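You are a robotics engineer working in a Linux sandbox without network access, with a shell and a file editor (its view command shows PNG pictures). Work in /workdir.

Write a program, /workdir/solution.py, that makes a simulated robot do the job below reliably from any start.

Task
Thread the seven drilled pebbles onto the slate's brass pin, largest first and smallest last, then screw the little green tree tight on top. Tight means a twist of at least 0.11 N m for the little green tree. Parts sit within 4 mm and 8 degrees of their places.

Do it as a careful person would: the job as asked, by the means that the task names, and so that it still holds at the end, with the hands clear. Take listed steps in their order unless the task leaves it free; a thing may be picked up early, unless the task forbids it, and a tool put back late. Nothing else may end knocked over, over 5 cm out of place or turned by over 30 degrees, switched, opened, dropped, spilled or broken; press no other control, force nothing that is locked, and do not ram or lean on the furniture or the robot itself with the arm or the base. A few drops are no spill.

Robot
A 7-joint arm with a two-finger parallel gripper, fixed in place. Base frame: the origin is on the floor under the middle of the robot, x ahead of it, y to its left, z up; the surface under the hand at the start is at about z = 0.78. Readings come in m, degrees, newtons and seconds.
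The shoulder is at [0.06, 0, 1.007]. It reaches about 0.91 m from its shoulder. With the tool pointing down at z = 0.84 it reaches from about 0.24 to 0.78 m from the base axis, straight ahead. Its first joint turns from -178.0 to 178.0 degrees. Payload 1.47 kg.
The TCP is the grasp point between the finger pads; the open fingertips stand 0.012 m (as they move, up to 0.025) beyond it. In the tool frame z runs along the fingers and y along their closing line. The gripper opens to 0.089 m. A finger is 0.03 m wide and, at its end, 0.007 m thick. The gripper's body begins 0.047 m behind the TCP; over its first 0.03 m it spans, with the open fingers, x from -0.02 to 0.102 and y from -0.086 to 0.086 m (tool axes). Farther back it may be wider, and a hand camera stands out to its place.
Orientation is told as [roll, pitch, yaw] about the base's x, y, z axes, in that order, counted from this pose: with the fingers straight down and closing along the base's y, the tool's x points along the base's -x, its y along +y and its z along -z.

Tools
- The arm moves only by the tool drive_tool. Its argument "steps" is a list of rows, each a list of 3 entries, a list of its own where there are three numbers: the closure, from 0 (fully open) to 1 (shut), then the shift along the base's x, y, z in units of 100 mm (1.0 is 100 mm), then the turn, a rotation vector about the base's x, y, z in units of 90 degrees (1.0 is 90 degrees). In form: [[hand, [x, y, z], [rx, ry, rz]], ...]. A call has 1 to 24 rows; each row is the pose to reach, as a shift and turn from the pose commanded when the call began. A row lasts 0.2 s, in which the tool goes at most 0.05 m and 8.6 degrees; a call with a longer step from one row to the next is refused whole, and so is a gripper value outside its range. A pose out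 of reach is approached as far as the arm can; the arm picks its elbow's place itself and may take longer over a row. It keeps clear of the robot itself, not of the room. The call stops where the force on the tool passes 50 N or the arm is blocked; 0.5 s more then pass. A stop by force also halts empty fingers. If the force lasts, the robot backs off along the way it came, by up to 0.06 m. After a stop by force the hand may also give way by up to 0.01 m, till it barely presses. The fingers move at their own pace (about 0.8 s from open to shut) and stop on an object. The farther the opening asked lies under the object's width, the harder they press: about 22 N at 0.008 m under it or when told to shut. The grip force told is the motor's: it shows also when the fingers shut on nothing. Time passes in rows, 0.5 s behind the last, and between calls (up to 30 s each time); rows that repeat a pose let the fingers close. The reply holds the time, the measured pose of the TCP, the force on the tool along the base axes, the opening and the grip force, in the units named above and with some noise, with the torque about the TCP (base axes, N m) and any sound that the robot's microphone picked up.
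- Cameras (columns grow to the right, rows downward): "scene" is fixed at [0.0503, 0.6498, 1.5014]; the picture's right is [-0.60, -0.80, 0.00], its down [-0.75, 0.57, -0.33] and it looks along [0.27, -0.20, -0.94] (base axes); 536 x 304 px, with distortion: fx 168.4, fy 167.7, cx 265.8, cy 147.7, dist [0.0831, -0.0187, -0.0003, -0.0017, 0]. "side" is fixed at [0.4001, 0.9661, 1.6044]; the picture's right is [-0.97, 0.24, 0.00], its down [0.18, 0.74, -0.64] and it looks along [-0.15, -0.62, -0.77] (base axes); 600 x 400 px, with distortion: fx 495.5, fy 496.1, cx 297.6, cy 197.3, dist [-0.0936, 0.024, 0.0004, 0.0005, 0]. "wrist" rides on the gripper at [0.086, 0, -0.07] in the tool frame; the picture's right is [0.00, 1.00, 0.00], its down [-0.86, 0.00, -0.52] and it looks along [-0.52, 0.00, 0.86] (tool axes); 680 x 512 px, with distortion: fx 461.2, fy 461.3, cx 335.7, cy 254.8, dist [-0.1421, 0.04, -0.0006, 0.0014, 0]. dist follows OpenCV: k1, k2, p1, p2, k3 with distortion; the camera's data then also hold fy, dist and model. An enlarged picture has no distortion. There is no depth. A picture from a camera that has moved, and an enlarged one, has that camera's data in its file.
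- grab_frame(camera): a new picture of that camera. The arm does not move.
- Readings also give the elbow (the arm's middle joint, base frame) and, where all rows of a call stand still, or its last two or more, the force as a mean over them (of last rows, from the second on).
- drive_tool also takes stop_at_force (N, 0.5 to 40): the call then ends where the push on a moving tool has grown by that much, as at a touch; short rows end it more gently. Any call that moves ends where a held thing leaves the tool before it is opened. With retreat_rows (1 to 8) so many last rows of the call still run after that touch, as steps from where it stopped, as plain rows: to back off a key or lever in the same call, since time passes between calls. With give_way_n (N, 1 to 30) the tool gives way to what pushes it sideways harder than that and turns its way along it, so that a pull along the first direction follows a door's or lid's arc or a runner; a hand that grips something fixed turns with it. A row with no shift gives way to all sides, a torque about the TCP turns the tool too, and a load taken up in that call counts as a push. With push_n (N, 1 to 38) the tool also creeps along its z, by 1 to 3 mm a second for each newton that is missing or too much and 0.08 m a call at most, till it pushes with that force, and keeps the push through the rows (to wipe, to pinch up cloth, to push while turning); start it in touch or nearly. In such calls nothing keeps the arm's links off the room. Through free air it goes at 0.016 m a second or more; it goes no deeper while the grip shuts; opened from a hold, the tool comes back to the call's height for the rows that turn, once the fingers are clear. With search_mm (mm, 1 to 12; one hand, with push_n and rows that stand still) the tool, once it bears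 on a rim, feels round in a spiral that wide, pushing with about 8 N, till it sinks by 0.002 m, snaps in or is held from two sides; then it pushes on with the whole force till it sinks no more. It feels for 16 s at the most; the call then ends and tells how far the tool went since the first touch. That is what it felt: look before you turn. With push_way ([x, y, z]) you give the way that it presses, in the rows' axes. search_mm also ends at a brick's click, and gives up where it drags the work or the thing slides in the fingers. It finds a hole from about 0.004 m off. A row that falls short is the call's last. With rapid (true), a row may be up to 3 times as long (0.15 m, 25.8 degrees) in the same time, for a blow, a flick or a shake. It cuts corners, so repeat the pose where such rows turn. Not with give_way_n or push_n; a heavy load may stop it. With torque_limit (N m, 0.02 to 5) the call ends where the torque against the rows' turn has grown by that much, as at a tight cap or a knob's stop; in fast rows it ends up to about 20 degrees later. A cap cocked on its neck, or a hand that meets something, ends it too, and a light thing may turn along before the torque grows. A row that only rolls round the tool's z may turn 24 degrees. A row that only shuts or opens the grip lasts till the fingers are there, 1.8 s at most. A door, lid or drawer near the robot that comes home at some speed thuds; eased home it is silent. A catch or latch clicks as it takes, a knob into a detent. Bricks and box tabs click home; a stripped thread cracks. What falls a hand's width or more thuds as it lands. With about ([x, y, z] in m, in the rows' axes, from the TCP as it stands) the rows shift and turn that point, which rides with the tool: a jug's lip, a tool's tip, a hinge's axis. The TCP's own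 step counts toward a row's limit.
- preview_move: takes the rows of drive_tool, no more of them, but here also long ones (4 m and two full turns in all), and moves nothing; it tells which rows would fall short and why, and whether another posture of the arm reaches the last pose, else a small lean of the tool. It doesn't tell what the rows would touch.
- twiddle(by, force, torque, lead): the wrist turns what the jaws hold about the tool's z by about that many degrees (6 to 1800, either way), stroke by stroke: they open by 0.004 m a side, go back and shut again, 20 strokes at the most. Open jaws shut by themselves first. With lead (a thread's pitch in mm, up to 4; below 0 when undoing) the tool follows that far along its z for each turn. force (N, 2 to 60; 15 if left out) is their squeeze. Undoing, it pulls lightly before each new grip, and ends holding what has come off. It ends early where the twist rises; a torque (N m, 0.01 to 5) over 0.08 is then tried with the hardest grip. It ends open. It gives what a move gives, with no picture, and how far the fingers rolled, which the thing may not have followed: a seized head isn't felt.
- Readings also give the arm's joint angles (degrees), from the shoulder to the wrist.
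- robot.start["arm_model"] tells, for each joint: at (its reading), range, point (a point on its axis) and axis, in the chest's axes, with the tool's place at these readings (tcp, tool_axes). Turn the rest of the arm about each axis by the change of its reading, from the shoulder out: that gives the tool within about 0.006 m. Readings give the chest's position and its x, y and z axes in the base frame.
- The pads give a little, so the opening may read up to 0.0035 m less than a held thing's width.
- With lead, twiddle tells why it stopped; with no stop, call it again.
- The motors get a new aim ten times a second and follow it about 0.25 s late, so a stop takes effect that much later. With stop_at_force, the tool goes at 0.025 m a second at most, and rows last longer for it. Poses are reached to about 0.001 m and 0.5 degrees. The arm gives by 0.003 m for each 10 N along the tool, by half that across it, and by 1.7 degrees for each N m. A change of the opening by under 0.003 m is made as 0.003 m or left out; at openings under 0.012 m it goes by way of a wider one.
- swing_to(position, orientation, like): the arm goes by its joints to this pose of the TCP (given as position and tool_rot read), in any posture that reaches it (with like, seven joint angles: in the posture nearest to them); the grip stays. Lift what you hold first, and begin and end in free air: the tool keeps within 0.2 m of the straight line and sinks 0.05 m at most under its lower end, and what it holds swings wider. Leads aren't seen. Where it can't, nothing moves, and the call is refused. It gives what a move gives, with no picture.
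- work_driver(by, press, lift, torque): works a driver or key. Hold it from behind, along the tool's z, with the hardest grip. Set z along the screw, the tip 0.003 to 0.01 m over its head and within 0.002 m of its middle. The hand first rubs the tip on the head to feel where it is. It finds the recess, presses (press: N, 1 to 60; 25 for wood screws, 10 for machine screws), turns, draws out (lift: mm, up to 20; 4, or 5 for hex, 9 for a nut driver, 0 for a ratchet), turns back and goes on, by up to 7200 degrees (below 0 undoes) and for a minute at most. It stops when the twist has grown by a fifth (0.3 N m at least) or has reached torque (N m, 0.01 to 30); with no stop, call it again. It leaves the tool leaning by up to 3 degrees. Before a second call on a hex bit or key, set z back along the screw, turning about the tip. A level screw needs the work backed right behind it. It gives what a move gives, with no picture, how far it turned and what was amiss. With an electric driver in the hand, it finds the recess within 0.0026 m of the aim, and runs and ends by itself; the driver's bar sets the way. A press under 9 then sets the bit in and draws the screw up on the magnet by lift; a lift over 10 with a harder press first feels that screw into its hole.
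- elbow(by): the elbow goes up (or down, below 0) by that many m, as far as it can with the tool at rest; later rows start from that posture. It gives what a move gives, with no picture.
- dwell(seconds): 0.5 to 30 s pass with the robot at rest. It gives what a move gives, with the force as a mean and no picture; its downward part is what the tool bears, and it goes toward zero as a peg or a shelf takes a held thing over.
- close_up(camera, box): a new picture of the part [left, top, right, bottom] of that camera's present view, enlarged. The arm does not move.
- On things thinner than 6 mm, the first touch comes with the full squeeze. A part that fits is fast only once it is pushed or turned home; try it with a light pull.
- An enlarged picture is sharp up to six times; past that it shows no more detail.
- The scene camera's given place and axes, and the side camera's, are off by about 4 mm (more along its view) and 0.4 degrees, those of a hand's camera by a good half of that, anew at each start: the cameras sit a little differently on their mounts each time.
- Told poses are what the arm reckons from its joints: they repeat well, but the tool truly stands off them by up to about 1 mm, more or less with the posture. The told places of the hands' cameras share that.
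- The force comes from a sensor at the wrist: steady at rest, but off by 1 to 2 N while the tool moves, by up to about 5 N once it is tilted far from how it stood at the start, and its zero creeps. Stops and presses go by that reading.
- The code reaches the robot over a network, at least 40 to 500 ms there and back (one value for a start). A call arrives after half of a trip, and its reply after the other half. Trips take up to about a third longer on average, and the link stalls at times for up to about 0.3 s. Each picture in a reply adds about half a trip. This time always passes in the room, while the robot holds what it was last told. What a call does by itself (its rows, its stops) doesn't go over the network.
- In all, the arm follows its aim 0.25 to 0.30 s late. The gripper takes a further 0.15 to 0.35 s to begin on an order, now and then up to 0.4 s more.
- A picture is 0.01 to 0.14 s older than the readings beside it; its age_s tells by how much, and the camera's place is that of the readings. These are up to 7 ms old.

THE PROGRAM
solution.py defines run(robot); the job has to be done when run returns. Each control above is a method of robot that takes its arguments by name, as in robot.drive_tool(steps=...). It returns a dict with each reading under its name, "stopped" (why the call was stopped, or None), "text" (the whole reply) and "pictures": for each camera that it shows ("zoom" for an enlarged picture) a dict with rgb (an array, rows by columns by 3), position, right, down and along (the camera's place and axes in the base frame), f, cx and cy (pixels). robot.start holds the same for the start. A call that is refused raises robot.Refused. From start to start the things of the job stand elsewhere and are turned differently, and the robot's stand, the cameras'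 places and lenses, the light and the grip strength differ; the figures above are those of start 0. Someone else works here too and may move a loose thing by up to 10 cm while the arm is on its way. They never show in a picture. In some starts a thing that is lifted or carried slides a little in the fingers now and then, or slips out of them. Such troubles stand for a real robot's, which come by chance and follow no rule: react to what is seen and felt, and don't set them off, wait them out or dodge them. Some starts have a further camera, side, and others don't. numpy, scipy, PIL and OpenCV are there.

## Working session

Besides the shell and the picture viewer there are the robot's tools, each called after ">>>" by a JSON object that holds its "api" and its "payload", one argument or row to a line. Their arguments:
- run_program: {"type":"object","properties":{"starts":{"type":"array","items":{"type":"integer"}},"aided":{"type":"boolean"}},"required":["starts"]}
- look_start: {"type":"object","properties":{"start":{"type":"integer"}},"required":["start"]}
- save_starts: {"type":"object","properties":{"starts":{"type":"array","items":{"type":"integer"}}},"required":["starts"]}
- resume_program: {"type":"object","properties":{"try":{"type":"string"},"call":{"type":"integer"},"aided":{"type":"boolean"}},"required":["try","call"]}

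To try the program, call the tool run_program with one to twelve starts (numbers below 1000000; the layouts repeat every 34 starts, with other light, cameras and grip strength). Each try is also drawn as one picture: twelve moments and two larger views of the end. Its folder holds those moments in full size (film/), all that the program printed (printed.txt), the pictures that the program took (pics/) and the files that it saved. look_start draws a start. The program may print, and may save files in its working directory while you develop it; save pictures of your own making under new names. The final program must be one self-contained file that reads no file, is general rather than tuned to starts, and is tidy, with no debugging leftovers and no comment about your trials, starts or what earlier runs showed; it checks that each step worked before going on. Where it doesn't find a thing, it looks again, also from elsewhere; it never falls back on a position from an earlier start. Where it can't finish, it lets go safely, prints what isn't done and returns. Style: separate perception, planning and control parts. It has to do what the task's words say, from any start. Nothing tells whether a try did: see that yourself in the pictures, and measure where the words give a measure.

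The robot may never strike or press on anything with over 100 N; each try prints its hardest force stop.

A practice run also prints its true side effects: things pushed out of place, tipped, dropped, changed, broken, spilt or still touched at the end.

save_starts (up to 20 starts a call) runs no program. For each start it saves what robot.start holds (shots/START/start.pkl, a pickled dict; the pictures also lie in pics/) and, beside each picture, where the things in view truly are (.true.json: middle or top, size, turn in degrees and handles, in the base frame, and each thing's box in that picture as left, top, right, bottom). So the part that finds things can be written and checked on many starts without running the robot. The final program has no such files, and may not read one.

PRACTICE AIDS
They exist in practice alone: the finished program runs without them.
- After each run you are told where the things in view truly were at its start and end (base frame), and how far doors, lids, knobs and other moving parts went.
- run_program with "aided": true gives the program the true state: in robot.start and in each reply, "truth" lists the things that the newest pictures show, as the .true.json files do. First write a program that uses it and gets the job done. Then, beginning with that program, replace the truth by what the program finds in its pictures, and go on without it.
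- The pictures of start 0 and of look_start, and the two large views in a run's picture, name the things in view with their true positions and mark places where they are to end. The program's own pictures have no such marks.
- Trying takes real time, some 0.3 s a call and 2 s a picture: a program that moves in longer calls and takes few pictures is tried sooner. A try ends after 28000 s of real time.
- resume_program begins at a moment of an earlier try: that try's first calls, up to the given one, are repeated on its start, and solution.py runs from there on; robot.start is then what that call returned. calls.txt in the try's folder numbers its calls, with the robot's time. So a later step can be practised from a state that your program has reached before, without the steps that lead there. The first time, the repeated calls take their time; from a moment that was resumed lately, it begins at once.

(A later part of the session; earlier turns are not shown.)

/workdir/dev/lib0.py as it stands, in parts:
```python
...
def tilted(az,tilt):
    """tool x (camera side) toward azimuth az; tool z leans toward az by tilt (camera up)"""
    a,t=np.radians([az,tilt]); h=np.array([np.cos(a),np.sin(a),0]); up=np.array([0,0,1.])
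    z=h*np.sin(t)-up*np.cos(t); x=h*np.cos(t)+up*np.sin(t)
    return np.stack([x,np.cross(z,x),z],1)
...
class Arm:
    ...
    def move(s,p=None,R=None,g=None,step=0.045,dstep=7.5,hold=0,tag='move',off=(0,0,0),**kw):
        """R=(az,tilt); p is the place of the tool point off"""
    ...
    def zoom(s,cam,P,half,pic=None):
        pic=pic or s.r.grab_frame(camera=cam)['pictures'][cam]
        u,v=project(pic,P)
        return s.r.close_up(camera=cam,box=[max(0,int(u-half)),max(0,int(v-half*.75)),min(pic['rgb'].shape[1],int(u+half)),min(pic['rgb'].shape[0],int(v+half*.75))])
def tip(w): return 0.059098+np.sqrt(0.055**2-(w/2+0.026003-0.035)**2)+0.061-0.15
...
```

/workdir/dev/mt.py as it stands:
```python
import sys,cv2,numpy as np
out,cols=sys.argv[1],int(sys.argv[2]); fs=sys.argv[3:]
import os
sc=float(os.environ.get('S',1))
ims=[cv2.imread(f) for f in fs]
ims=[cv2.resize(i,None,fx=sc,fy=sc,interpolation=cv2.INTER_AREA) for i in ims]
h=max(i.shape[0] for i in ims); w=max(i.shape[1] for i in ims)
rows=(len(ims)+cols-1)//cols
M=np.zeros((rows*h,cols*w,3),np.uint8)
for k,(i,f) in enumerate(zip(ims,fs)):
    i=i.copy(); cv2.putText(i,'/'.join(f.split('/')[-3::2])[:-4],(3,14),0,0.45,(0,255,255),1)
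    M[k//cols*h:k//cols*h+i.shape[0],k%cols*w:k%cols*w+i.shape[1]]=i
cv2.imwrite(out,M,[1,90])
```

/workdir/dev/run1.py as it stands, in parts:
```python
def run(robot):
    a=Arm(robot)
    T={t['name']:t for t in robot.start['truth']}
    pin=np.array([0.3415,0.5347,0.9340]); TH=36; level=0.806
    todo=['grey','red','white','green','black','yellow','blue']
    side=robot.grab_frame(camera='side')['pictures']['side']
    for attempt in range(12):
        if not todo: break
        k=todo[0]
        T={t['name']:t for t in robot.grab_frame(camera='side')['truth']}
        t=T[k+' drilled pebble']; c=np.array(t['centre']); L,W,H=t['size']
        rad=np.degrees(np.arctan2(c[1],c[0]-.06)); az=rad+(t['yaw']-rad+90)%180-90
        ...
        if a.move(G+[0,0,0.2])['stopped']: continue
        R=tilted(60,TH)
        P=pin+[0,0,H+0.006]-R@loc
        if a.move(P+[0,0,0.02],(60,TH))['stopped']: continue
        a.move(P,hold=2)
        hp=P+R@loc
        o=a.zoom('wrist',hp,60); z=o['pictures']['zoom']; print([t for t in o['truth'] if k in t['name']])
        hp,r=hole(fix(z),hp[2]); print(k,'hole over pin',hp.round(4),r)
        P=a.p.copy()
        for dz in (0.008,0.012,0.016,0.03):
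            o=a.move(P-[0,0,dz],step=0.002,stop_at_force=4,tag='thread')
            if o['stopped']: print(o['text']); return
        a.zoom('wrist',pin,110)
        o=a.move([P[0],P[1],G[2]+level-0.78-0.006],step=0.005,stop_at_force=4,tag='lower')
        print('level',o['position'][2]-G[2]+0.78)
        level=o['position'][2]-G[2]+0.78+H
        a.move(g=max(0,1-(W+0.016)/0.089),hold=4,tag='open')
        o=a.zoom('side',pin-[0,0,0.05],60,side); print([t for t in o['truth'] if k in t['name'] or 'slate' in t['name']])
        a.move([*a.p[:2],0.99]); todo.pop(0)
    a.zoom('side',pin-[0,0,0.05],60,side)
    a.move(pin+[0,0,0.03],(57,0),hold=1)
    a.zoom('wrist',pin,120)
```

>>> {"api": "resume_program", "payload": {
  "try": "runs/009_start0",
  "call": 19,
  "aided": true
}}

```text
start 0: the program ran to its end; ended at 69 s after 32 calls; force stops 0; side effects: cairn grey is still touched; picture: runs/010_start0/film.png
truly, at the start (base frame, m): slate cairn base middle [0.343, 0.536, 0.857], turned -32.0 degrees; grey drilled pebble middle [0.439, 0.32, 0.789], turned 143.0 degrees; red drilled pebble middle [0.204, 0.445, 0.789], turned -32.0 degrees; white drilled pebble middle [0.05, 0.635, 0.789], turned 159.0 degrees; green drilled pebble middle [0.482, 0.444, 0.788], turned -79.0 degrees; black drilled pebble middle [0.562, 0.309, 0.788], turned 27.0 degrees; yellow drilled pebble middle [0.176, 0.53, 0.788], turned 52.0 degrees; blue drilled pebble middle [0.176, 0.623, 0.788], turned -94.0 degrees; little green tree middle [0.335, 0.29, 0.799], turned 116.0 degrees; tree pendant in its resin mould middle [0.672, 0.396, 0.786], turned -45.0 degrees; pliers middle [0.663, 0.498, 0.788], turned 45.0 degrees
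truly, at the end (base frame, m): slate cairn base middle [0.343, 0.536, 0.857], turned -32.0 degrees; grey drilled pebble middle [0.342, 0.535, 0.813], turned -120.0 degrees; red drilled pebble middle [0.204, 0.445, 0.789], turned -32.0 degrees; white drilled pebble middle [0.05, 0.635, 0.789], turned 159.0 degrees; green drilled pebble middle [0.482, 0.444, 0.788], turned -79.0 degrees; black drilled pebble middle [0.562, 0.309, 0.788], turned 27.0 degrees; yellow drilled pebble middle [0.176, 0.53, 0.788], turned 52.0 degrees; blue drilled pebble middle [0.176, 0.623, 0.788], turned -94.0 degrees; little green tree middle [0.335, 0.29, 0.799], turned 116.0 degrees; coiler crank middle [0.419, 0.649, 0.899], turned to 0.0 degrees (shut 0.0, open 360.0); coiler reel middle [0.408, 0.762, 0.82], turned to 0.0 degrees (shut 0.0, open 360.0); bead dish middle [0.565, 0.637, 0.806], turned -45.0 degrees; pliers middle [0.663, 0.498, 0.788], turned 45.0 degrees; tree pendant in its resin mould middle [0.672, 0.396, 0.786], turned -45.0 degrees; turquoise sapling set in fresh resin middle [0.296, 0.888, 0.83], turned -45.0 degrees; jar of blue glass beads middle [0.633, 0.767, 0.826], turned -45.0 degrees
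truly, parts that move: coiler crank turns from 0 (shut) to 360 (open) degrees: 0 at the start, 0 to 0 on the way, 0 at the end; bead scale tare button slides from 0 (shut) to 2 (open) mm: -0 at the start, -0 to -0 on the way, -0 at the end; coiler reel turns from 0 (shut) to 360 (open) degrees: 0 at the start, 0 to 0 on the way, 0 at the end
3, 11.7, 31.5, 124.5, -28.8, 10.9, 25.0]   []
(0, -1) t 50.4 [0.3405, 0.5324, 0.9409] [0.2, 35.7, -120.0] F [-0.7, 0.3, -1.8] M [0.02, -0.02, -0.02] op 0.0564 22.0 q [29.3, 11.7, 31.5, 124.5, -28.8, 10.9, 25.0]   []
(0, -1.5) t 51.8 [0.3399, 0.5321, 0.9415] [0.2, 35.8, -120.0] F [-0.1, 1.2, -1.4] M [0.05, -0.01, 0.0] op 0.0564 21.8 q [29.2, 11.5, 31.6, 124.7, -28.7, 10.9, 25.0]   []
(0, 0) t 53.2 [0.3406, 0.5328, 0.9409] [0.2, 35.7, -120.0] F [-0.4, -0.2, -1.9] M [0.0, 0.03, 0.01] op 0.0564 22.1 q [29.4, 11.8, 31.4, 124.4, -28.9, 11.0, 25.1]   []
down t 55.3 [0.3404, 0.5326, 0.9211] [0.2, 35.7, -119.9] F [0.0, -0.4, -1.6] M [0.02, 0.01, 0.02] op 0.0564 21.6 q [32.8, 13.9, 27.2, 124.7, -34.7, 8.6, 30.1]   []
down t 57.3 [0.3404, 0.5329, 0.9013] [0.2, 35.7, -119.9] F [-0.5, 0.0, -1.4] M [-0.02, 0.01, 0.0] op 0.0564 22.1 q [36.9, 16.1, 22.0, 124.5, -40.6, 6.1, 35.3]   []
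down t 59.4 [0.3395, 0.5329, 0.8811] [0.3, 35.7, -119.9] F [-0.3, -0.3, -1.5] M [0.0, -0.02, -0.01] op 0.0564 21.7 q [41.9, 18.4, 16.0, 124.2, -46.5, 3.5, 41.1]   []
down t 61.4 [0.3403, 0.5324, 0.8614] [0.3, 35.7, -119.9] F [-0.2, -0.1, -1.5] M [-0.02, -0.02, -0.01] op 0.0564 21.7 q [47.2, 20.8, 9.3, 123.4, -52.0, 0.7, 46.7]   []
down t 63.0 [0.3404, 0.5328, 0.8513] [0.3, 35.7, -119.9] F [-0.1, -0.4, -1.5] M [0.01, 0.01, 0.01] op 0.0564 21.6 q [50.3, 22.1, 5.6, 122.9, -54.6, -0.8, 49.6]   []
down t 64.7 [0.3402, 0.5333, 0.8412] [0.3, 35.7, -119.9] F [-0.3, -0.5, -1.6] M [0.03, -0.03, 0.0] op 0.0564 21.2 q [53.7, 23.5, 1.6, 122.3, -57.0, -2.5, 52.6]   []
down t 66.1 [0.3401, 0.5329, 0.8359] [0.3, 35.7, -119.9] F [-0.6, -0.2, -1.5] M [0.0, -0.06, -0.03] op 0.0564 21.5 q [55.8, 24.3, -0.9, 121.9, -58.3, -3.5, 54.3]   []
down t 67.5 [0.3399, 0.5331, 0.8309] [0.3, 36.1, -119.8] F [-0.2, -0.1, -1.6] M [-0.02, -0.02, 0.0] op 0.0564 21.4 q [59.9, 25.2, -5.7, 121.6, -60.4, -5.5, 57.3]   []
down t 68.7 [0.3404, 0.5332, 0.8308] [0.4, 36.1, -119.8] F [-0.7, -0.8, -0.1] M [0.03, -0.07, -0.01] op 0.0564 21.6 q [60.1, 25.3, -6.0, 121.5, -60.5, -5.7, 57.5] STOP stopped in row 3: the force on the tool changed by as much as was asked; the commanded pose now lies on the row's line, as far along as the tool got []
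[{'name': 'slate cairn base', 'centre': [0.343, 0.536, 0.857], 'size': [0.137, 0.114, 0.155], 'yaw': -32.0, 'tilt': 0, 'foot_top_z': [0.78, 0.935]}, {'name': 'grey drilled pebble', 'centre': [0.342, 0.535, 0.813], 'size': [0.085, 0.056, 0.019], 'yaw': -120.0, 'tilt': 1, 'foot_top_z': [0.803, 0.823]}]
```

```bash
cd /workdir; d=$(ls -d runs/* | tail -1); cut -c1-150 $d/printed.txt; python3 dev/mt.py dev/a.jpg 2 $(ls $d/pics/*{wrist,zoom}.png | sort | tail -n 4)
```

```text
move t 28.2 [0.3401, 0.5329, 0.9493] [0.2, 35.7, -120.0] F [0.0, -0.1, -1.7] M [-0.01, 0.01, 0.01] op 0.0564 21.7 q [28.2, 10.8, 33.0, 124.2, -26.6, 1
move t 30.4 [0.34, 0.5335, 0.941] [0.2, 35.7, -120.0] F [0.1, 0.1, -1.6] M [-0.03, 0.02, 0.01] op 0.0564 22.3 q [29.5, 11.8, 31.4, 124.3, -29.0, 11.1,
(0.5, 0) t 31.9 [0.34, 0.5335, 0.9411] [0.2, 35.7, -120.0] F [-0.1, -0.3, -1.7] M [0.02, -0.02, 0.0] op 0.0564 21.6 q [29.5, 11.8, 31.4, 124.3, -29.0,
(1, 0) t 33.3 [0.3404, 0.5332, 0.9407] [0.1, 35.7, -120.0] F [-1.8, 0.3, -1.3] M [0.01, -0.01, -0.02] op 0.0564 22.0 q [29.3, 11.8, 31.5, 124.4, -28.8
(1.5, 0) t 34.7 [0.3404, 0.5331, 0.9407] [0.1, 35.7, -120.0] F [-2.1, 0.7, -1.1] M [-0.02, 0.04, -0.01] op 0.0564 21.7 q [29.3, 11.8, 31.5, 124.4, -28
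(0, 0) t 36.1 [0.3404, 0.5332, 0.9412] [0.2, 35.7, -120.0] F [-1.1, -0.2, -2.0] M [0.0, 0.01, 0.0] op 0.0564 21.6 q [29.3, 11.8, 31.5, 124.3, -28.8, 1
(-0.5, 0) t 37.6 [0.3392, 0.5328, 0.9407] [0.2, 35.7, -120.0] F [-0.1, -0.1, -1.4] M [-0.02, 0.0, 0.0] op 0.0564 22.0 q [29.6, 11.6, 31.3, 124.5, -29.
(-1, 0) t 39.0 [0.3392, 0.5328, 0.9406] [0.2, 35.7, -120.0] F [0.0, 0.0, -1.7] M [-0.02, 0.0, 0.0] op 0.0564 22.0 q [29.6, 11.7, 31.3, 124.5, -29.1, 1
(-1.5, 0) t 40.4 [0.3392, 0.5328, 0.9407] [0.2, 35.7, -120.0] F [0.1, 0.1, -1.5] M [-0.04, 0.02, 0.01] op 0.0564 21.6 q [29.6, 11.7, 31.3, 124.5, -29.
(0, 0) t 41.8 [0.34, 0.5326, 0.941] [0.2, 35.7, -120.0] F [0.1, 0.0, -1.4] M [-0.04, 0.03, 0.01] op 0.0564 21.9 q [29.4, 11.7, 31.4, 124.5, -28.9, 11.
(0, 0.5) t 43.3 [0.34, 0.5326, 0.941] [0.2, 35.7, -120.0] F [0.3, 0.0, -1.4] M [-0.03, 0.05, 0.03] op 0.0564 22.2 q [29.4, 11.7, 31.4, 124.5, -28.9, 1
(0, 1) t 44.7 [0.3402, 0.5335, 0.9409] [0.2, 35.7, -120.0] F [-0.3, -0.8, -1.4] M [0.01, -0.01, 0.0] op 0.0564 22.3 q [29.6, 11.8, 31.3, 124.3, -29.1,
(0, 1.5) t 46.1 [0.3403, 0.5335, 0.9408] [0.2, 35.7, -120.0] F [-0.1, -0.8, -1.5] M [0.01, 0.01, 0.02] op 0.0564 21.8 q [29.6, 11.8, 31.3, 124.3, -29.
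(0, 0) t 47.5 [0.3399, 0.5328, 0.9414] [0.2, 35.7, -120.0] F [0.0, -0.2, -1.6] M [-0.01, 0.01, 0.01] op 0.0564 21.8 q [29.4, 11.6, 31.5, 124.5, -28.9,
(0, -0.5) t 49.0 [0.3405, 0.5324, 0.9409] [0.2, 35.7, -120.0] F [-0.3, 0.0, -1.4] M [0.04, 0.02, 0.01] op 0.0564 21.9 q [29.3, 11.7, 31.5, 124.5, -28.
(0, -1) t 50.4 [0.3405, 0.5324, 0.9409] [0.2, 35.7, -120.0] F [-0.7, 0.3, -1.8] M [0.02, -0.02, -0.02] op 0.0564 22.0 q [29.3, 11.7, 31.5, 124.5, -28.
(0, -1.5) t 51.8 [0.3399, 0.5321, 0.9415] [0.2, 35.8, -120.0] F [-0.1, 1.2, -1.4] M [0.05, -0.01, 0.0] op 0.0564 21.8 q [29.2, 11.5, 31.6, 124.7, -28.
(0, 0) t 53.2 [0.3406, 0.5328, 0.9409] [0.2, 35.7, -120.0] F [-0.4, -0.2, -1.9] M [0.0, 0.03, 0.01] op 0.0564 22.1 q [29.4, 11.8, 31.4, 124.4, -28.9, 
down t 55.3 [0.3404, 0.5326, 0.9211] [0.2, 35.7, -119.9] F [0.0, -0.4, -1.6] M [0.02, 0.01, 0.02] op 0.0564 21.6 q [32.8, 13.9, 27.2, 124.7, -34.7, 8.
down t 57.3 [0.3404, 0.5329, 0.9013] [0.2, 35.7, -119.9] F [-0.5, 0.0, -1.4] M [-0.02, 0.01, 0.0] op 0.0564 22.1 q [36.9, 16.1, 22.0, 124.5, -40.6, 6.
down t 59.4 [0.3395, 0.5329, 0.8811] [0.3, 35.7, -119.9] F [-0.3, -0.3, -1.5] M [0.0, -0.02, -0.01] op 0.0564 21.7 q [41.9, 18.4, 16.0, 124.2, -46.5, 
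down t 61.4 [0.3403, 0.5324, 0.8614] [0.3, 35.7, -119.9] F [-0.2, -0.1, -1.5] M [-0.02, -0.02, -0.01] op 0.0564 21.7 q [47.2, 20.8, 9.3, 123.4, -52.0,
down t 63.0 [0.3404, 0.5328, 0.8513] [0.3, 35.7, -119.9] F [-0.1, -0.4, -1.5] M [0.01, 0.01, 0.01] op 0.0564 21.6 q [50.3, 22.1, 5.6, 122.9, -54.6, -0
down t 64.7 [0.3402, 0.5333, 0.8412] [0.3, 35.7, -119.9] F [-0.3, -0.5, -1.6] M [0.03, -0.03, 0.0] op 0.0564 21.2 q [53.7, 23.5, 1.6, 122.3, -57.0, -2
down t 66.1 [0.3401, 0.5329, 0.8359] [0.3, 35.7, -119.9] F [-0.6, -0.2, -1.5] M [0.0, -0.06, -0.03] op 0.0564 21.5 q [55.8, 24.3, -0.9, 121.9, -58.3, 
down t 67.5 [0.3399, 0.5331, 0.8309] [0.3, 36.1, -119.8] F [-0.2, -0.1, -1.6] M [-0.02, -0.02, 0.0] op 0.0564 21.4 q [59.9, 25.2, -5.7, 121.6, -60.4, 
down t 68.7 [0.3404, 0.5332, 0.8308] [0.4, 36.1, -119.8] F [-0.7, -0.8, -0.1] M [0.03, -0.07, -0.01] op 0.0564 21.6 q [60.1, 25.3, -6.0, 121.5, -60.5,
[{'name': 'slate cairn base', 'centre': [0.343, 0.536, 0.857], 'size': [0.137, 0.114, 0.155], 'yaw': -32.0, 'tilt': 0, 'foot_top_z': [0.78, 0.935]}, {
```

View /workdir/dev/a.jpg

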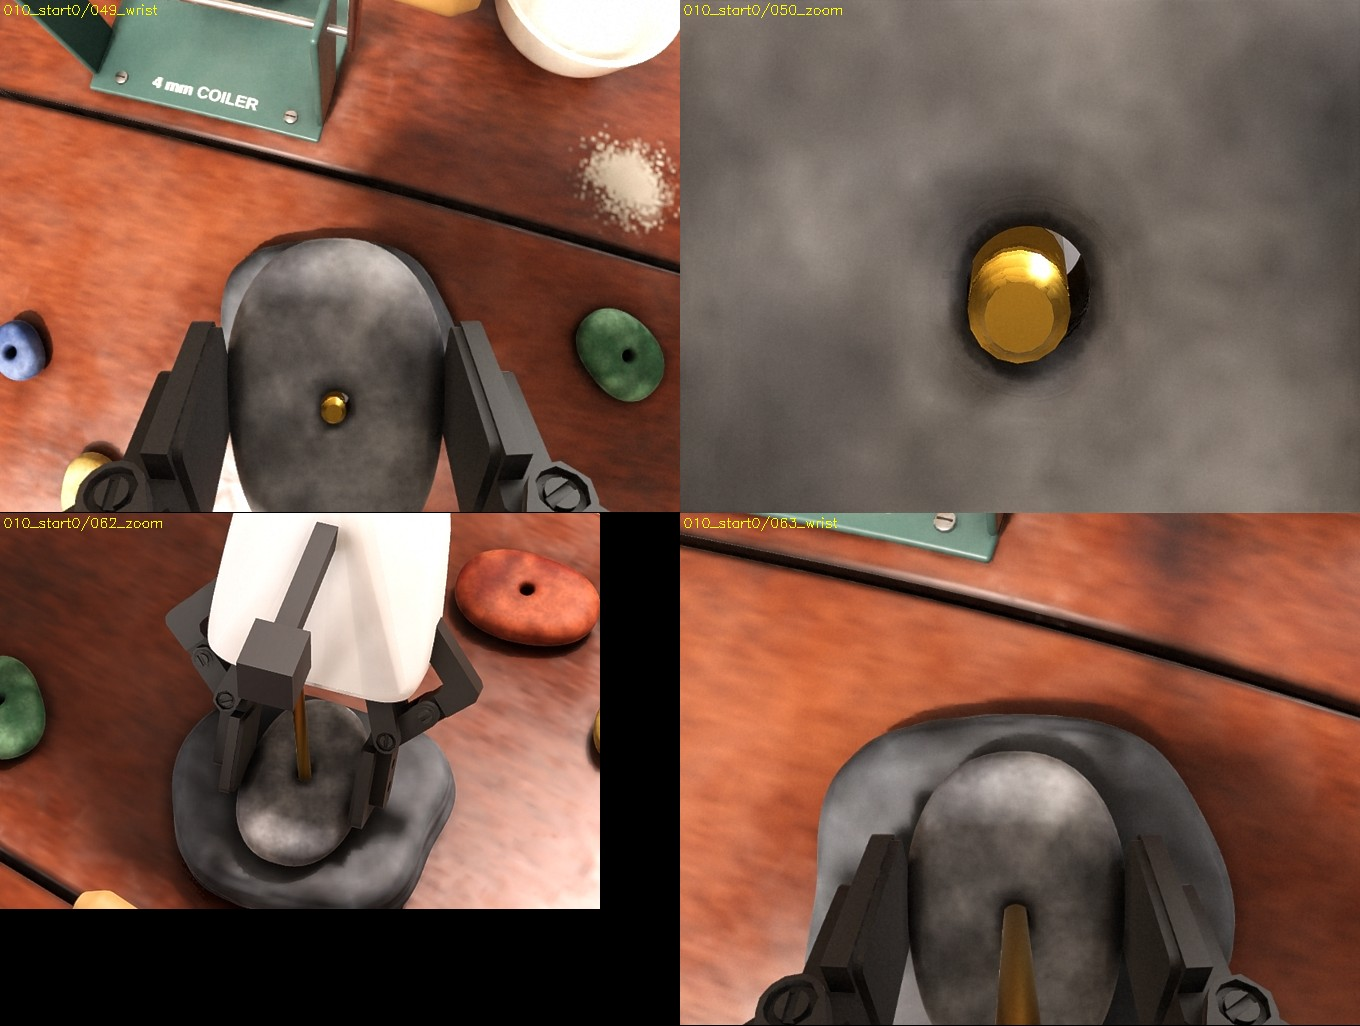

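```bash
cd /workdir; python3 - <<'E'
s=open('dev/run1.py').read()
s=s.replace("pin=np.array([0.3415,0.5347,0.9340]); TH=36; level=0.806","pin=np.array([0.3421,0.5362,0.9345]); TH=36; level=0.8035")
a=s.index("        P=a.p.copy()"); b=s.index("        o=a.move([P[0],P[1],G[2]+level")
s=s[:a]+'''        P=a.p.copy(); F0=np.array(a.last['wrist_force'])
        for dz in (0.009,0.013,0.017,0.022,0.026):
            for rep in range(3):
                o=a.move(P-[0,0,dz],step=0.002,stop_at_force=4,hold=2,tag='thread')
                F=np.array(o['wrist_force'])-F0
                if np.hypot(*F[:2])>0.8: P[:2]+=F[:2]/np.hypot(*F[:2])*0.0006
                if not o['stopped']: break
            else: print(o['text']); return
'''+s[b:]
open('dev/run1.py','w').write(s)
E
cat dev/lib0.py dev/run1.py > solution.py
```

```text
(no output)
```

>>> {"api": "run_program", "payload": {
  "starts": [0],
  "aided": true
}}

```text
start 0: the program ran to its end; ended at 120 s after 88 calls; force stops 0; side effects: cairn white is still touched; cairn base is still touched; picture: runs/011_start0/film.png
truly, at the start (base frame, m): slate cairn base middle [0.343, 0.536, 0.857], turned -32.0 degrees; grey drilled pebble middle [0.439, 0.32, 0.789], turned 143.0 degrees; red drilled pebble middle [0.204, 0.445, 0.789], turned -32.0 degrees; white drilled pebble middle [0.05, 0.635, 0.789], turned 159.0 degrees; green drilled pebble middle [0.482, 0.444, 0.788], turned -79.0 degrees; black drilled pebble middle [0.562, 0.309, 0.788], turned 27.0 degrees; yellow drilled pebble middle [0.176, 0.53, 0.788], turned 52.0 degrees; blue drilled pebble middle [0.176, 0.623, 0.788], turned -94.0 degrees; little green tree middle [0.335, 0.29, 0.799], turned 116.0 degrees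; tree pendant in its resin mould middle [0.672, 0.396, 0.786], turned -45.0 degrees; pliers middle [0.663, 0.498, 0.788], turned 45.0 degrees
truly, at the end (base frame, m): slate cairn base middle [0.343, 0.536, 0.857], turned -32.0 degrees; grey drilled pebble middle [0.341, 0.535, 0.813], turned -120.0 degrees; red drilled pebble middle [0.425, 0.523, 0.796], turned -116.0 degrees; white drilled pebble middle [0.368, 0.534, 0.935], turned 59.0 degrees; green drilled pebble middle [0.482, 0.444, 0.788], turned -79.0 degrees; black drilled pebble middle [0.562, 0.309, 0.788], turned 27.0 degrees; yellow drilled pebble middle [0.176, 0.53, 0.788], turned 52.0 degrees; blue drilled pebble middle [0.176, 0.623, 0.788], turned -94.0 degrees; little green tree middle [0.335, 0.29, 0.799], turned 116.0 degrees; coiler crank middle [0.419, 0.649, 0.899], turned to 0.0 degrees (shut 0.0, open 360.0); coiler reel middle [0.408, 0.762, 0.82], turned to 0.0 degrees (shut 0.0, open 360.0); bead dish middle [0.565, 0.637, 0.806], turned -45.0 degrees; twisted copper offcut middle [0.517, 0.737, 0.781], turned -45.0 degrees; pliers middle [0.663, 0.498, 0.788], turned 45.0 degrees; lid of the jar of blue glass beads middle [0.633, 0.767, 0.869], turned -45.0 degrees; tree pendant in its resin mould middle [0.672, 0.396, 0.786], turned -45.0 degrees
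truly, parts that move: coiler crank turns from 0 (shut) to 360 (open) degrees: 0 at the start, 0 to 0 on the way, 0 at the end; bead scale tare button slides from 0 (shut) to 2 (open) mm: -0 at the start, -0 to -0 on the way, -0 at the end; coiler reel turns from 0 (shut) to 360 (open) degrees: 0 at the start, 0 to 0 on the way, 0 at the end; curing cabinet door turns from 0 (shut) to 100 (open) degrees: 0 at the start, 0 to 0 on the way, 0 at the end
ow a turn about the tool's z of: [210.0, -220.0]
chest position: [0.0, -0.0002, 1.007]
chest axes: [[1.0, 0.0, 0.0], [0.0, 1.0, 0.0001], [0.0, -0.0001, 1.0]]
thread t 113.3 [0.3636, 0.5279, 0.9554] [-0.3, 36.8, -120.3] F [0.7, -0.1, 1.1] M [0.03, 0.01, -0.02] op 0.0468 21.4 q [24.0, 11.6, 35.0, 123.4, -23.4, 11.0, 18.1] STOP stopped in row 7: the force on the tool changed by as much as was asked; the commanded pose now lies on the row's line, as far along as the tool got []
thread t 114.7 [0.3635, 0.5277, 0.9553] [-0.5, 37.2, -120.6] F [0.6, 0.5, 1.2] M [-0.01, 0.03, -0.02] op 0.0468 21.4 q [24.2, 11.5, 34.7, 123.8, -23.8, 10.3, 18.7] STOP stopped in row 4: the force on the tool changed by as much as was asked; the commanded pose now lies on the row's line, as far along as the tool got []
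thread t 116.1 [0.3637, 0.5278, 0.9551] [0.1, 37.4, -120.4] F [1.6, 0.7, 4.2] M [0.06, 0.05, -0.04] op 0.0468 22.5 q [25.1, 11.5, 33.7, 123.8, -25.2, 10.1, 20.0]   []
thread t 117.3 [0.3644, 0.5284, 0.9538] [0.0, 37.6, -120.6] F [1.6, 2.5, -0.1] M [0.11, -0.04, -0.08] op 0.0468 22.1 q [25.7, 11.6, 32.9, 123.8, -26.1, 9.6, 20.9] STOP stopped in row 3: the force on the tool changed by as much as was asked; the commanded pose now lies on the row's line, as far along as the tool got []
thread t 118.7 [0.3639, 0.5279, 0.9542] [-0.1, 37.7, -120.6] F [1.9, 2.9, -0.1] M [0.07, -0.03, -0.09] op 0.0468 21.6 q [25.3, 11.5, 33.3, 124.1, -25.5, 9.4, 20.3] STOP stopped in row 4: the force on the tool changed by as much as was asked; the commanded pose now lies on the row's line, as far along as the tool got []
thread t 120.1 [0.364, 0.5284, 0.9541] [0.3, 37.7, -120.6] F [1.7, 2.4, 0.3] M [0.1, -0.03, -0.06] op 0.0468 21.6 q [26.2, 11.5, 32.4, 123.8, -26.7, 9.7, 21.6] STOP stopped in row 4: the force on the tool changed by as much as was asked; the commanded pose now lies on the row's line, as far along as the tool got []
t: 120.1
position: [0.364, 0.5284, 0.9541]
tool_rot: [0.3, 37.7, -120.6]
wrist_force: [1.7, 2.4, 0.3]
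moment: [0.1, -0.03, -0.06]
opening: 0.0468
grip_force: 21.6
joint angles: [26.2, 11.5, 32.4, 123.8, -26.7, 9.7, 21.6]
elbow: [0.139, 0.0701, 1.2849]
joints allow a turn about the tool's z of: [220.0, -220.0]
chest position: [0.0001, 0.0, 1.007]
chest axes: [[1.0, 0.0, -0.0001], [0.0, 1.0, -0.0001], [0.0001, 0.0001, 1.0]]
stopped in row 4: the force on the tool changed by as much as was asked; the commanded pose now lies on the row's line, as far along as the tool got
```

```bash
cd /workdir; d=$(ls -d runs/* | tail -1); grep -v '^move' $d/printed.txt | sed 's/ q \[[^]]*\]//' | cut -c1-135 | grep -v "^thread" ; grep -c "^thread.*STOP" $d/printed.txt; grep "^move.*STOP" $d/printed.txt | cut -c1-250;  python3 dev/mt.py dev/a.jpg 2 $(ls $d/pics/*zoom.png | sort | tail -n 2)
```

```text
grip t 13.8 [0.4363, 0.3221, 0.8075] [0.0, 35.8, 142.8] F [0.2, 0.1, 0.1] M [-0.01, 0.02, 0.01] op 0.0564 22.2   []
grey hole gripped [0.4392 0.3194 0.799 ] 0.004036980019353113
[{'name': 'grey drilled pebble', 'centre': [0.341, 0.534, 0.95], 'size': [0.085, 0.056, 0.019], 'yaw': -120.0, 'tilt': 0, 'foot_top_z':
grey hole over pin [0.3416 0.5351 0.9595] 0.0033283373980288475
lower t 34.7 [0.3398, 0.5334, 0.8306] [0.3, 36.1, -119.9] F [-0.6, -1.0, -0.1] M [0.0, -0.08, -0.02] op 0.0564 22.4 STOP stopped in row
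level 0.8031232854056192
open t 36.3 [0.3399, 0.5333, 0.8305] [-0.3, 36.2, -120.3] F [-0.5, 0.0, 0.5] M [-0.04, -0.04, -0.04] op 0.0719 0.1   []
[{'name': 'slate cairn base', 'centre': [0.343, 0.536, 0.857], 'size': [0.137, 0.114, 0.155], 'yaw': -32.0, 'tilt': 0, 'foot_top_z': [0
grip t 47.7 [0.207, 0.4422, 0.8085] [-0.2, 35.9, -32.3] F [-0.2, 0.0, 0.3] M [-0.02, -0.05, 0.01] op 0.0515 22.0   []
red hole gripped [0.2002 0.4199 0.798 ] 0.00346248660360007
[{'name': 'red drilled pebble', 'centre': [0.366, 0.533, 0.95], 'size': [0.076, 0.051, 0.018], 'yaw': -120.0, 'tilt': 0, 'foot_top_z': 
red hole over pin [0.3473 0.5461 0.9585] 0.0033487363374440464
SHORT t: 65.9
position: [0.3687, 0.532, 0.9476]
tool_rot: [0.0, 36.3, -120.1]
wrist_force: [2.9, 1.9, 5.1]
mean force: [2.87, 1.81, 5.05]
moment: [0.04, 0.09, -0.08]
opening: 0.0515
grip_force: 22.1
joint angles: [25.5, 13.6, 33.3, 121.9, -25.7, 11.3, 19.4]
elbow: [0.1481, 0.074, 1.2821]
joints allow a turn about the tool's z of: [220.0, -220.0]
chest position: [0.0, -0.0001, 1.007]
chest axes: [[1.0, 0.0, 0.0], [0.0, 1.0, 0.0], [0.0, 0.0, 1.0]]
lower t 67.0 [0.3682, 0.5322, 0.9461] [-0.3, 36.6, -120.5] F [1.8, 2.6, -0.5] M [0.04, 0.0, -0.07] op 0.0515 22.1 STOP stopped in row 3
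level 0.9179333028220029
open t 68.7 [0.3672, 0.5307, 0.9462] [0.2, 36.1, -119.7] F [-0.1, -0.1, 0.1] M [0.0, -0.01, 0.0] op 0.0673 0.2   []
[{'name': 'slate cairn base', 'centre': [0.343, 0.536, 0.857], 'size': [0.137, 0.114, 0.155], 'yaw': -32.0, 'tilt': 0, 'foot_top_z': [0
SHORT t: 77.4
position: [0.0531, 0.6342, 0.8126]
tool_rot: [1.2, 35.4, -19.9]
wrist_force: [0.2, 2.1, 6.5]
moment: [0.09, -0.14, 0.03]
opening: 0.066
grip_force: 2.7
joint angles: [37.6, 56.2, 55.5, 96.8, -13.1, 38.7, -75.1]
elbow: [0.2398, 0.1928, 1.145]
joints allow a turn about the tool's z of: [290.0, -120.0]
chest position: [0.0, -0.0002, 1.007]
chest axes: [[1.0, 0.0, 0.0], [0.0, 1.0, 0.0001], [0.0, -0.0001, 1.0]]
grip t 79.4 [0.053, 0.6346, 0.8146] [-0.1, 35.5, -20.5] F [0.6, 0.0, 9.4] M [-0.06, -0.08, 0.08] op 0.0397 16.0   []
white hole gripped [0.0439 0.6226 0.798 ] 0.0037799775293741477
grip t 89.6 [0.065, 0.6382, 0.8087] [0.1, 35.9, -10.1] F [-0.1, -0.2, -0.1] M [0.0, 0.0, 0.0] op 0.0465 21.9   []
white hole gripped [0.0636 0.6169 0.798 ] 0.003402302114478975
grip t 99.0 [0.0643, 0.6342, 0.8086] [-0.1, 36.1, -11.0] F [0.0, 0.3, 0.2] M [-0.04, -0.04, 0.03] op 0.0465 22.0   []
white hole gripped [0.062  0.6128 0.798 ] 0.0031905491515067533
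[{'name': 'white drilled pebble', 'centre': [0.364, 0.531, 0.95], 'size': [0.066, 0.047, 0.018], 'yaw': 60.0, 'tilt': 0, 'foot_top_z': 
white hole over pin [0.3475 0.5456 0.9585] 0.002175037737841173
SHORT t: 111.4
position: [0.3625, 0.5273, 0.9602]
tool_rot: [-0.1, 36.4, -120.1]
wrist_force: [1.0, -0.6, 5.6]
mean force: [1.01, -0.63, 5.91]
moment: [0.05, 0.08, 0.0]
opening: 0.0465
grip_force: 21.6
joint angles: [23.0, 11.0, 36.4, 123.2, -21.6, 12.3, 16.4]
elbow: [0.1371, 0.067, 1.287]
joints allow a turn about the tool's z of: [210.0, -220.0]
chest position: [0.0, -0.0002, 1.007]
chest axes: [[1.0, 0.0, 0.0], [0.0, 1.0, 0.0001], [0.0, -0.0001, 1.0]]
t: 120.1
position: [0.364, 0.5284, 0.9541]
tool_rot: [0.3, 37.7, -120.6]
wrist_force: [1.7, 2.4, 0.3]
moment: [0.1, -0.03, -0.06]
opening: 0.0468
grip_force: 21.6
joint angles: [26.2, 11.5, 32.4, 123.8, -26.7, 9.7, 21.6]
elbow: [0.139, 0.0701, 1.2849]
joints allow a turn about the tool's z of: [220.0, -220.0]
chest position: [0.0001, 0.0, 1.007]
chest axes: [[1.0, 0.0, -0.0001], [0.0, 1.0, -0.0001], [0.0001, 0.0001, 1.0]]
stopped in row 4: the force on the tool changed by as much as was asked; the commanded pose now lies on the row's line, as far along as
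8
move t 80.8 [0.0534, 0.6314, 0.8868] [-0.9, 35.5, -21.2] F [0.0, 0.1, 0.1] M [-0.02, -0.01, 0.01] op 0.0 17.3 q [35.0, 50.1, 60.3, 94.6, -9.5, 47.6, -72.5] STOP stopped in row 3: the held thing left the tool; the commanded pose is now the measured on
move t 91.4 [0.0652, 0.6385, 0.9641] [0.0, 36.1, -9.9] F [0.1, 0.0, 0.2] M [-0.01, -0.01, 0.02] op 0.0 12.4 q [38.6, 50.8, 62.8, 77.5, -8.4, 67.9, -80.0] STOP stopped in row 4: the held thing left the tool; the commanded pose is now the measured one 
```

View /workdir/dev/a.jpg

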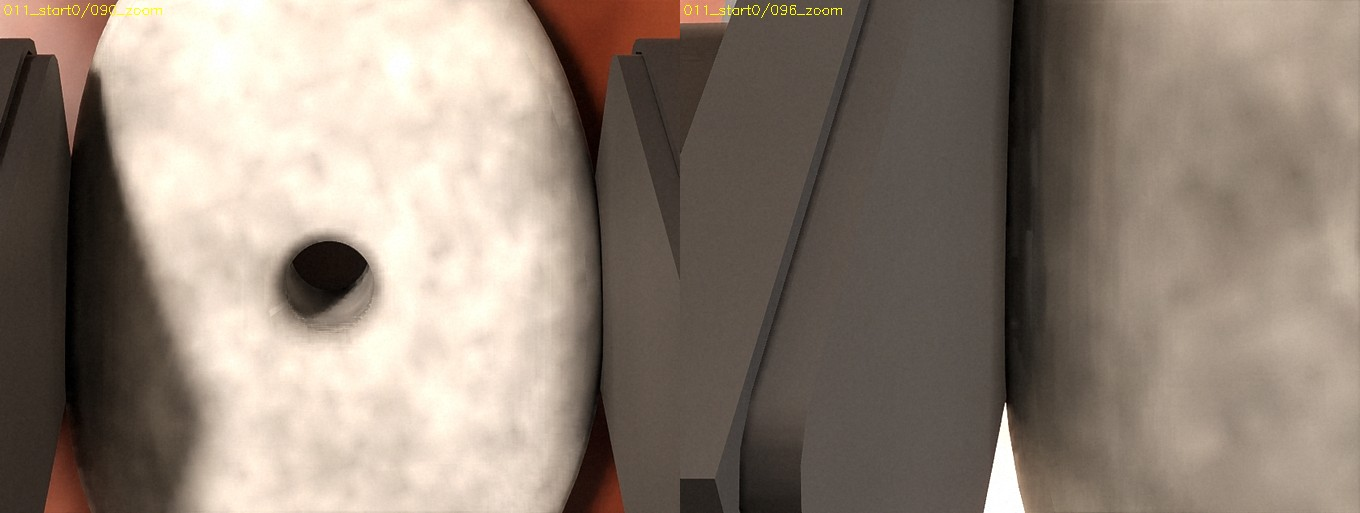

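```bash
cd /workdir; cat > dev/run1.py <<'E'
def run(robot):
    a=Arm(robot)
    pin=np.array([0.3418,0.5352,0.9345]); TH=36; level=0.8035
    todo=['grey','red','white','green','black','yellow','blue']
    side=robot.start['pictures']['side']
    def true(k,cam):
        return [t for t in robot.grab_frame(camera=cam)['truth'] if t['name'].startswith(k+' drilled')][0]
    for attempt in range(14):
        if not todo: break
        k=todo[0]
        a.move([*a.p[:2],0.99])
        for cam in ('side','wrist'):
            t=true(k,cam); c=np.array(t['centre']); L,W,H=t['size']; print(t)
            rad=np.degrees(np.arctan2(c[1],c[0]-.06)); az=rad+(t['yaw']-rad+90)%180-90
            R=tilted(az,TH); h=np.array([np.cos(np.radians(az)),np.sin(np.radians(az)),0]); th=np.radians(TH)
            corner=R@np.array([-0.015,0,tip(W)-0.0005])
            G=np.array([c[0],c[1],0.7815])-0.003*h-corner
            if cam=='side': a.move([c[0],c[1],0.99],(az,TH),g=0)
            a.move(G+[0,0,0.04],(az,TH),hold=1)
        a.move(G,g=max(0,1-(W+0.02)/0.089),hold=1)
        a.move(g=1,hold=2,tag='grip')
        robot.grab_frame(camera='wrist')
        if a.move(G+[0,0,0.2])['stopped']: continue
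        R=tilted(60,TH)
        P=np.r_[pin[:2]-0.003*np.array([.5,.87]),G[2]-0.78+pin[2]+0.006]
        if a.move(P+[0,0,0.02],(60,TH))['stopped']: continue
        a.move(P,hold=2)
        t=true(k,'wrist'); print(t)
        P[:2]+=pin[:2]-t['centre'][:2]; F0=np.array(a.last['wrist_force'])
        a.move(P,hold=1); a.zoom('wrist',pin+[0,0,H+0.006],60)
        for dz in (0.009,0.013,0.017,0.022,0.026):
            for rep in range(3):
                o=a.move(P-[0,0,dz],step=0.002,stop_at_force=4,hold=2,tag='thread')
                F=np.array(o['wrist_force'])-F0
                if np.hypot(*F[:2])>0.8: P[:2]+=F[:2]/np.hypot(*F[:2])*0.0006
                if not o['stopped']: break
            if o['stopped']: break
            if o['position'][2]<G[2]+level-0.78+0.006: break
        o=a.move([P[0],P[1],G[2]+level-0.78-0.006],step=0.005,stop_at_force=4,tag='lower')
        print('level',o['position'][2]-G[2]+0.78)
        if o['position'][2]-G[2]+0.78>level+0.006: return
        level=o['position'][2]-G[2]+0.78+H
        a.move(g=max(0,1-(W+0.016)/0.089),hold=1,tag='open')
        a.move([*a.p[:2],0.99]); todo.pop(0); print(true(k,'wrist'))
    a.zoom('side',pin-[0,0,0.05],60,side)
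    a.move(pin+[0,0,0.03],(57,0),hold=1)
    a.zoom('wrist',pin,120)
E
cat dev/lib0.py dev/run1.py > solution.py; cat > dev/p.sh <<'E'
#!/bin/bash
# last run's printout, shortened
d=${1:-$(ls -d /workdir/runs/* | tail -1)}
sed 's/ q \[[^]]*\]//; s/; the commanded.*//; s/stopped in row//; s/the force on the tool changed by as much as was asked/force/' $d/printed.txt | cut -c1-${W:-170}
E
chmod +x dev/p.sh
```

```text
(no output)
```

>>> {"api": "run_program", "payload": {
  "starts": [0],
  "aided": true
}}

```text
start 0: the program ran to its end; ended at 139 s after 101 calls; force stops 0; side effects: cairn green is still touched; picture: runs/012_start0/film.png
truly, at the start (base frame, m): slate cairn base middle [0.343, 0.536, 0.857], turned -32.0 degrees; grey drilled pebble middle [0.439, 0.32, 0.789], turned 143.0 degrees; red drilled pebble middle [0.204, 0.445, 0.789], turned -32.0 degrees; white drilled pebble middle [0.05, 0.635, 0.789], turned 159.0 degrees; green drilled pebble middle [0.482, 0.444, 0.788], turned -79.0 degrees; black drilled pebble middle [0.562, 0.309, 0.788], turned 27.0 degrees; yellow drilled pebble middle [0.176, 0.53, 0.788], turned 52.0 degrees; blue drilled pebble middle [0.176, 0.623, 0.788], turned -94.0 degrees; little green tree middle [0.335, 0.29, 0.799], turned 116.0 degrees; tree pendant in its resin mould middle [0.672, 0.396, 0.786], turned -45.0 degrees; pliers middle [0.663, 0.498, 0.788], turned 45.0 degrees
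truly, at the end (base frame, m): slate cairn base middle [0.344, 0.536, 0.857], turned -32.0 degrees; grey drilled pebble middle [0.342, 0.535, 0.813], turned -120.0 degrees; red drilled pebble middle [0.343, 0.536, 0.831], turned -120.0 degrees; white drilled pebble middle [0.342, 0.535, 0.849], turned 61.0 degrees; green drilled pebble middle [0.342, 0.536, 0.867], turned -119.0 degrees; black drilled pebble middle [0.562, 0.309, 0.788], turned 27.0 degrees; yellow drilled pebble middle [0.176, 0.53, 0.788], turned 52.0 degrees; blue drilled pebble middle [0.176, 0.623, 0.788], turned -94.0 degrees; little green tree middle [0.335, 0.29, 0.799], turned 116.0 degrees; coiler crank middle [0.419, 0.649, 0.899], turned to 0.0 degrees (shut 0.0, open 360.0); coiler reel middle [0.408, 0.762, 0.82], turned to 0.0 degrees (shut 0.0, open 360.0); bead dish middle [0.565, 0.637, 0.806], turned -45.0 degrees; pliers middle [0.663, 0.498, 0.788], turned 45.0 degrees; turquoise sapling set in fresh resin middle [0.296, 0.888, 0.83], turned -45.0 degrees; tree pendant in its resin mould middle [0.672, 0.396, 0.786], turned -45.0 degrees; lid of the jar of blue glass beads middle [0.633, 0.767, 0.869], turned -45.0 degrees
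truly, parts that move: coiler crank turns from 0 (shut) to 360 (open) degrees: 0 at the start, 0 to 0 on the way, 0 at the end; bead scale tare button slides from 0 (shut) to 2 (open) mm: -0 at the start, -0 to -0 on the way, -0 at the end; coiler reel turns from 0 (shut) to 360 (open) degrees: 0 at the start, 0 to 0 on the way, 0 at the end
.78, 0.797]}
move t 117.4 [0.4827, 0.439, 0.849] [0.2, 36.0, -78.8] F [-0.2, -0.4, 0.3] M [0.01, -0.04, -0.01] op 0.0887 0.0 q [-9.9, 41.2, 54.3, 111.5, 1.9, 26.7, -70.5]   []
move t 118.4 [0.4827, 0.4386, 0.8085] [0.1, 36.0, -78.8] F [-0.3, -0.3, 0.2] M [0.0, -0.03, -0.02] op 0.062 0.1 q [-7.4, 45.7, 51.0, 111.6, 0.1, 22.6, -71.7]   []
grip t 120.8 [0.4826, 0.4384, 0.8086] [0.2, 36.0, -78.8] F [-0.3, -0.3, 0.1] M [0.01, -0.01, 0.0] op 0.0415 21.9 q [-7.4, 45.7, 51.0, 111.7, 0.1, 22.5, -71.7]   []
move t 122.5 [0.4821, 0.4384, 1.0098] [0.1, 35.9, -78.9] F [-0.3, -0.3, -0.4] M [0.0, -0.05, -0.03] op 0.0415 21.9 q [-18.4, 27.5, 65.4, 102.4, 8.3, 46.7, -65.7]   []
move t 124.5 [0.3398, 0.532, 0.9895] [0.0, 35.9, -120.1] F [-0.3, -0.2, -0.7] M [0.02, -0.02, 0.0] op 0.0415 22.0 q [16.9, 7.1, 45.4, 122.5, -18.7, 17.2, 16.7]   []
move t 125.7 [0.3398, 0.5321, 0.9693] [0.0, 35.9, -120.1] F [0.1, -0.2, -0.6] M [0.0, 0.03, 0.02] op 0.0415 20.7 q [19.1, 9.4, 42.7, 123.5, -24.5, 14.7, 21.3]   []
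{'name': 'green drilled pebble', 'centre': [0.344, 0.538, 0.942], 'size': [0.057, 0.042, 0.017], 'yaw': -119.0, 'tilt': 3, 'foot_top_z': [0.932, 0.952]}
move t 126.9 [0.3382, 0.5297, 0.9693] [0.1, 35.9, -120.1] F [-0.2, -0.2, -0.7] M [0.01, -0.02, 0.0] op 0.0415 20.7 q [18.7, 8.7, 43.1, 124.2, -23.8, 14.4, 20.9]   []
thread t 129.1 [0.3378, 0.5293, 0.9604] [0.0, 35.9, -120.1] F [0.0, 0.0, -0.4] M [-0.03, 0.01, 0.0] op 0.0415 20.8 q [19.9, 9.6, 41.6, 124.6, -26.4, 13.4, 23.0]   []
thread t 130.8 [0.338, 0.5295, 0.9567] [0.0, 35.9, -120.1] F [0.2, 0.0, -0.8] M [0.0, 0.01, 0.02] op 0.0415 20.8 q [20.5, 10.1, 40.8, 124.7, -27.7, 12.9, 24.0]   []
thread t 132.4 [0.3382, 0.5295, 0.9524] [0.0, 35.9, -120.1] F [-0.2, -0.2, -0.1] M [-0.03, 0.02, 0.01] op 0.0415 21.4 q [21.2, 10.6, 40.0, 124.8, -29.0, 12.4, 25.0]   []
thread t 134.0 [0.3381, 0.5296, 0.9475] [0.0, 35.9, -120.1] F [-0.1, -0.1, -0.7] M [0.0, 0.0, 0.01] op 0.0415 20.5 q [22.1, 11.2, 38.9, 124.9, -30.6, 11.8, 26.4]   []
thread t 135.6 [0.3381, 0.5294, 0.9433] [0.0, 35.9, -120.1] F [-0.3, -0.2, -0.5] M [-0.01, -0.02, 0.0] op 0.0415 20.6 q [22.7, 11.6, 38.0, 125.1, -31.9, 11.3, 27.4]   []
lower t 138.8 [0.338, 0.53, 0.8935] [0.1, 36.2, -120.0] F [-0.3, -0.6, 0.1] M [-0.01, -0.01, -0.01] op 0.0415 20.5 q [34.5, 17.1, 23.5, 124.7, -49.5, 5.1, 43.0] STOP stopped in row 13: the force on the tool changed by as much as was asked; the commanded pose now lies on the row's line, as far along as the tool got []
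level 0.8643555537791014
```

```bash
cd /workdir; d=$(ls -d runs/* | tail -1); dev/p.sh | grep -E "STOP|^level|^grip|SHORT" ; tail -1 $d/calls.txt; python3 dev/mt.py dev/a.jpg 3 $(ls $d/pics/*zoom.png | sort | tail -n 9)
```

```text
grip t 15.1 [0.4366, 0.3218, 0.8076] [-0.2, 35.9, 142.8] F [0.1, 0.1, 0.3] M [0.01, 0.0, 0.02] op 0.0564 22.2   []
thread t 24.6 [0.3417, 0.5343, 0.9614] [0.0, 35.8, -120.0] F [-0.1, 0.1, -1.5] M [-0.04, 0.0, -0.01] op 0.0564 22.1 STOP  6: force
thread t 25.8 [0.3409, 0.5347, 0.9609] [0.0, 35.8, -119.9] F [-0.5, -1.1, -0.3] M [0.0, -0.03, -0.01] op 0.0564 22.0 STOP  3: force
thread t 31.6 [0.3406, 0.5339, 0.949] [0.0, 35.8, -120.0] F [-0.4, -0.1, -1.7] M [0.0, -0.05, -0.03] op 0.0564 21.7 STOP  4: force
lower t 40.1 [0.3408, 0.5335, 0.8309] [0.1, 35.8, -119.9] F [-0.4, -0.5, -0.1] M [-0.01, -0.04, -0.01] op 0.0564 21.7 STOP  24: force
level 0.8034232854056191
grip t 53.9 [0.2073, 0.443, 0.8082] [0.0, 35.9, -31.8] F [0.0, 0.2, 0.2] M [0.01, -0.04, 0.01] op 0.0515 21.8   []
lower t 74.8 [0.3409, 0.5319, 0.8499] [0.1, 35.9, -119.8] F [-0.2, -0.4, 0.4] M [-0.02, -0.04, -0.02] op 0.0515 21.5 STOP  20: force
level 0.8217333028220029
grip t 88.1 [0.053, 0.6337, 0.8085] [-0.3, 36.0, -21.5] F [-0.3, -0.1, 0.0] M [-0.01, -0.05, 0.01] op 0.0465 21.7   []
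lower t 109.0 [0.3404, 0.5325, 0.868] [-0.1, 36.2, -120.2] F [-0.5, -0.7, 0.3] M [0.0, -0.05, -0.02] op 0.0465 21.4 STOP  17: force
level 0.8393578556558821
grip t 120.8 [0.4826, 0.4384, 0.8086] [0.2, 36.0, -78.8] F [-0.3, -0.3, 0.1] M [0.01, -0.01, 0.0] op 0.0415 21.9   []
lower t 138.8 [0.338, 0.53, 0.8935] [0.1, 36.2, -120.0] F [-0.3, -0.6, 0.1] M [-0.01, -0.01, -0.01] op 0.0415 20.5 STOP  13: force
level 0.8643555537791014
101 138.8 s drive_tool
```

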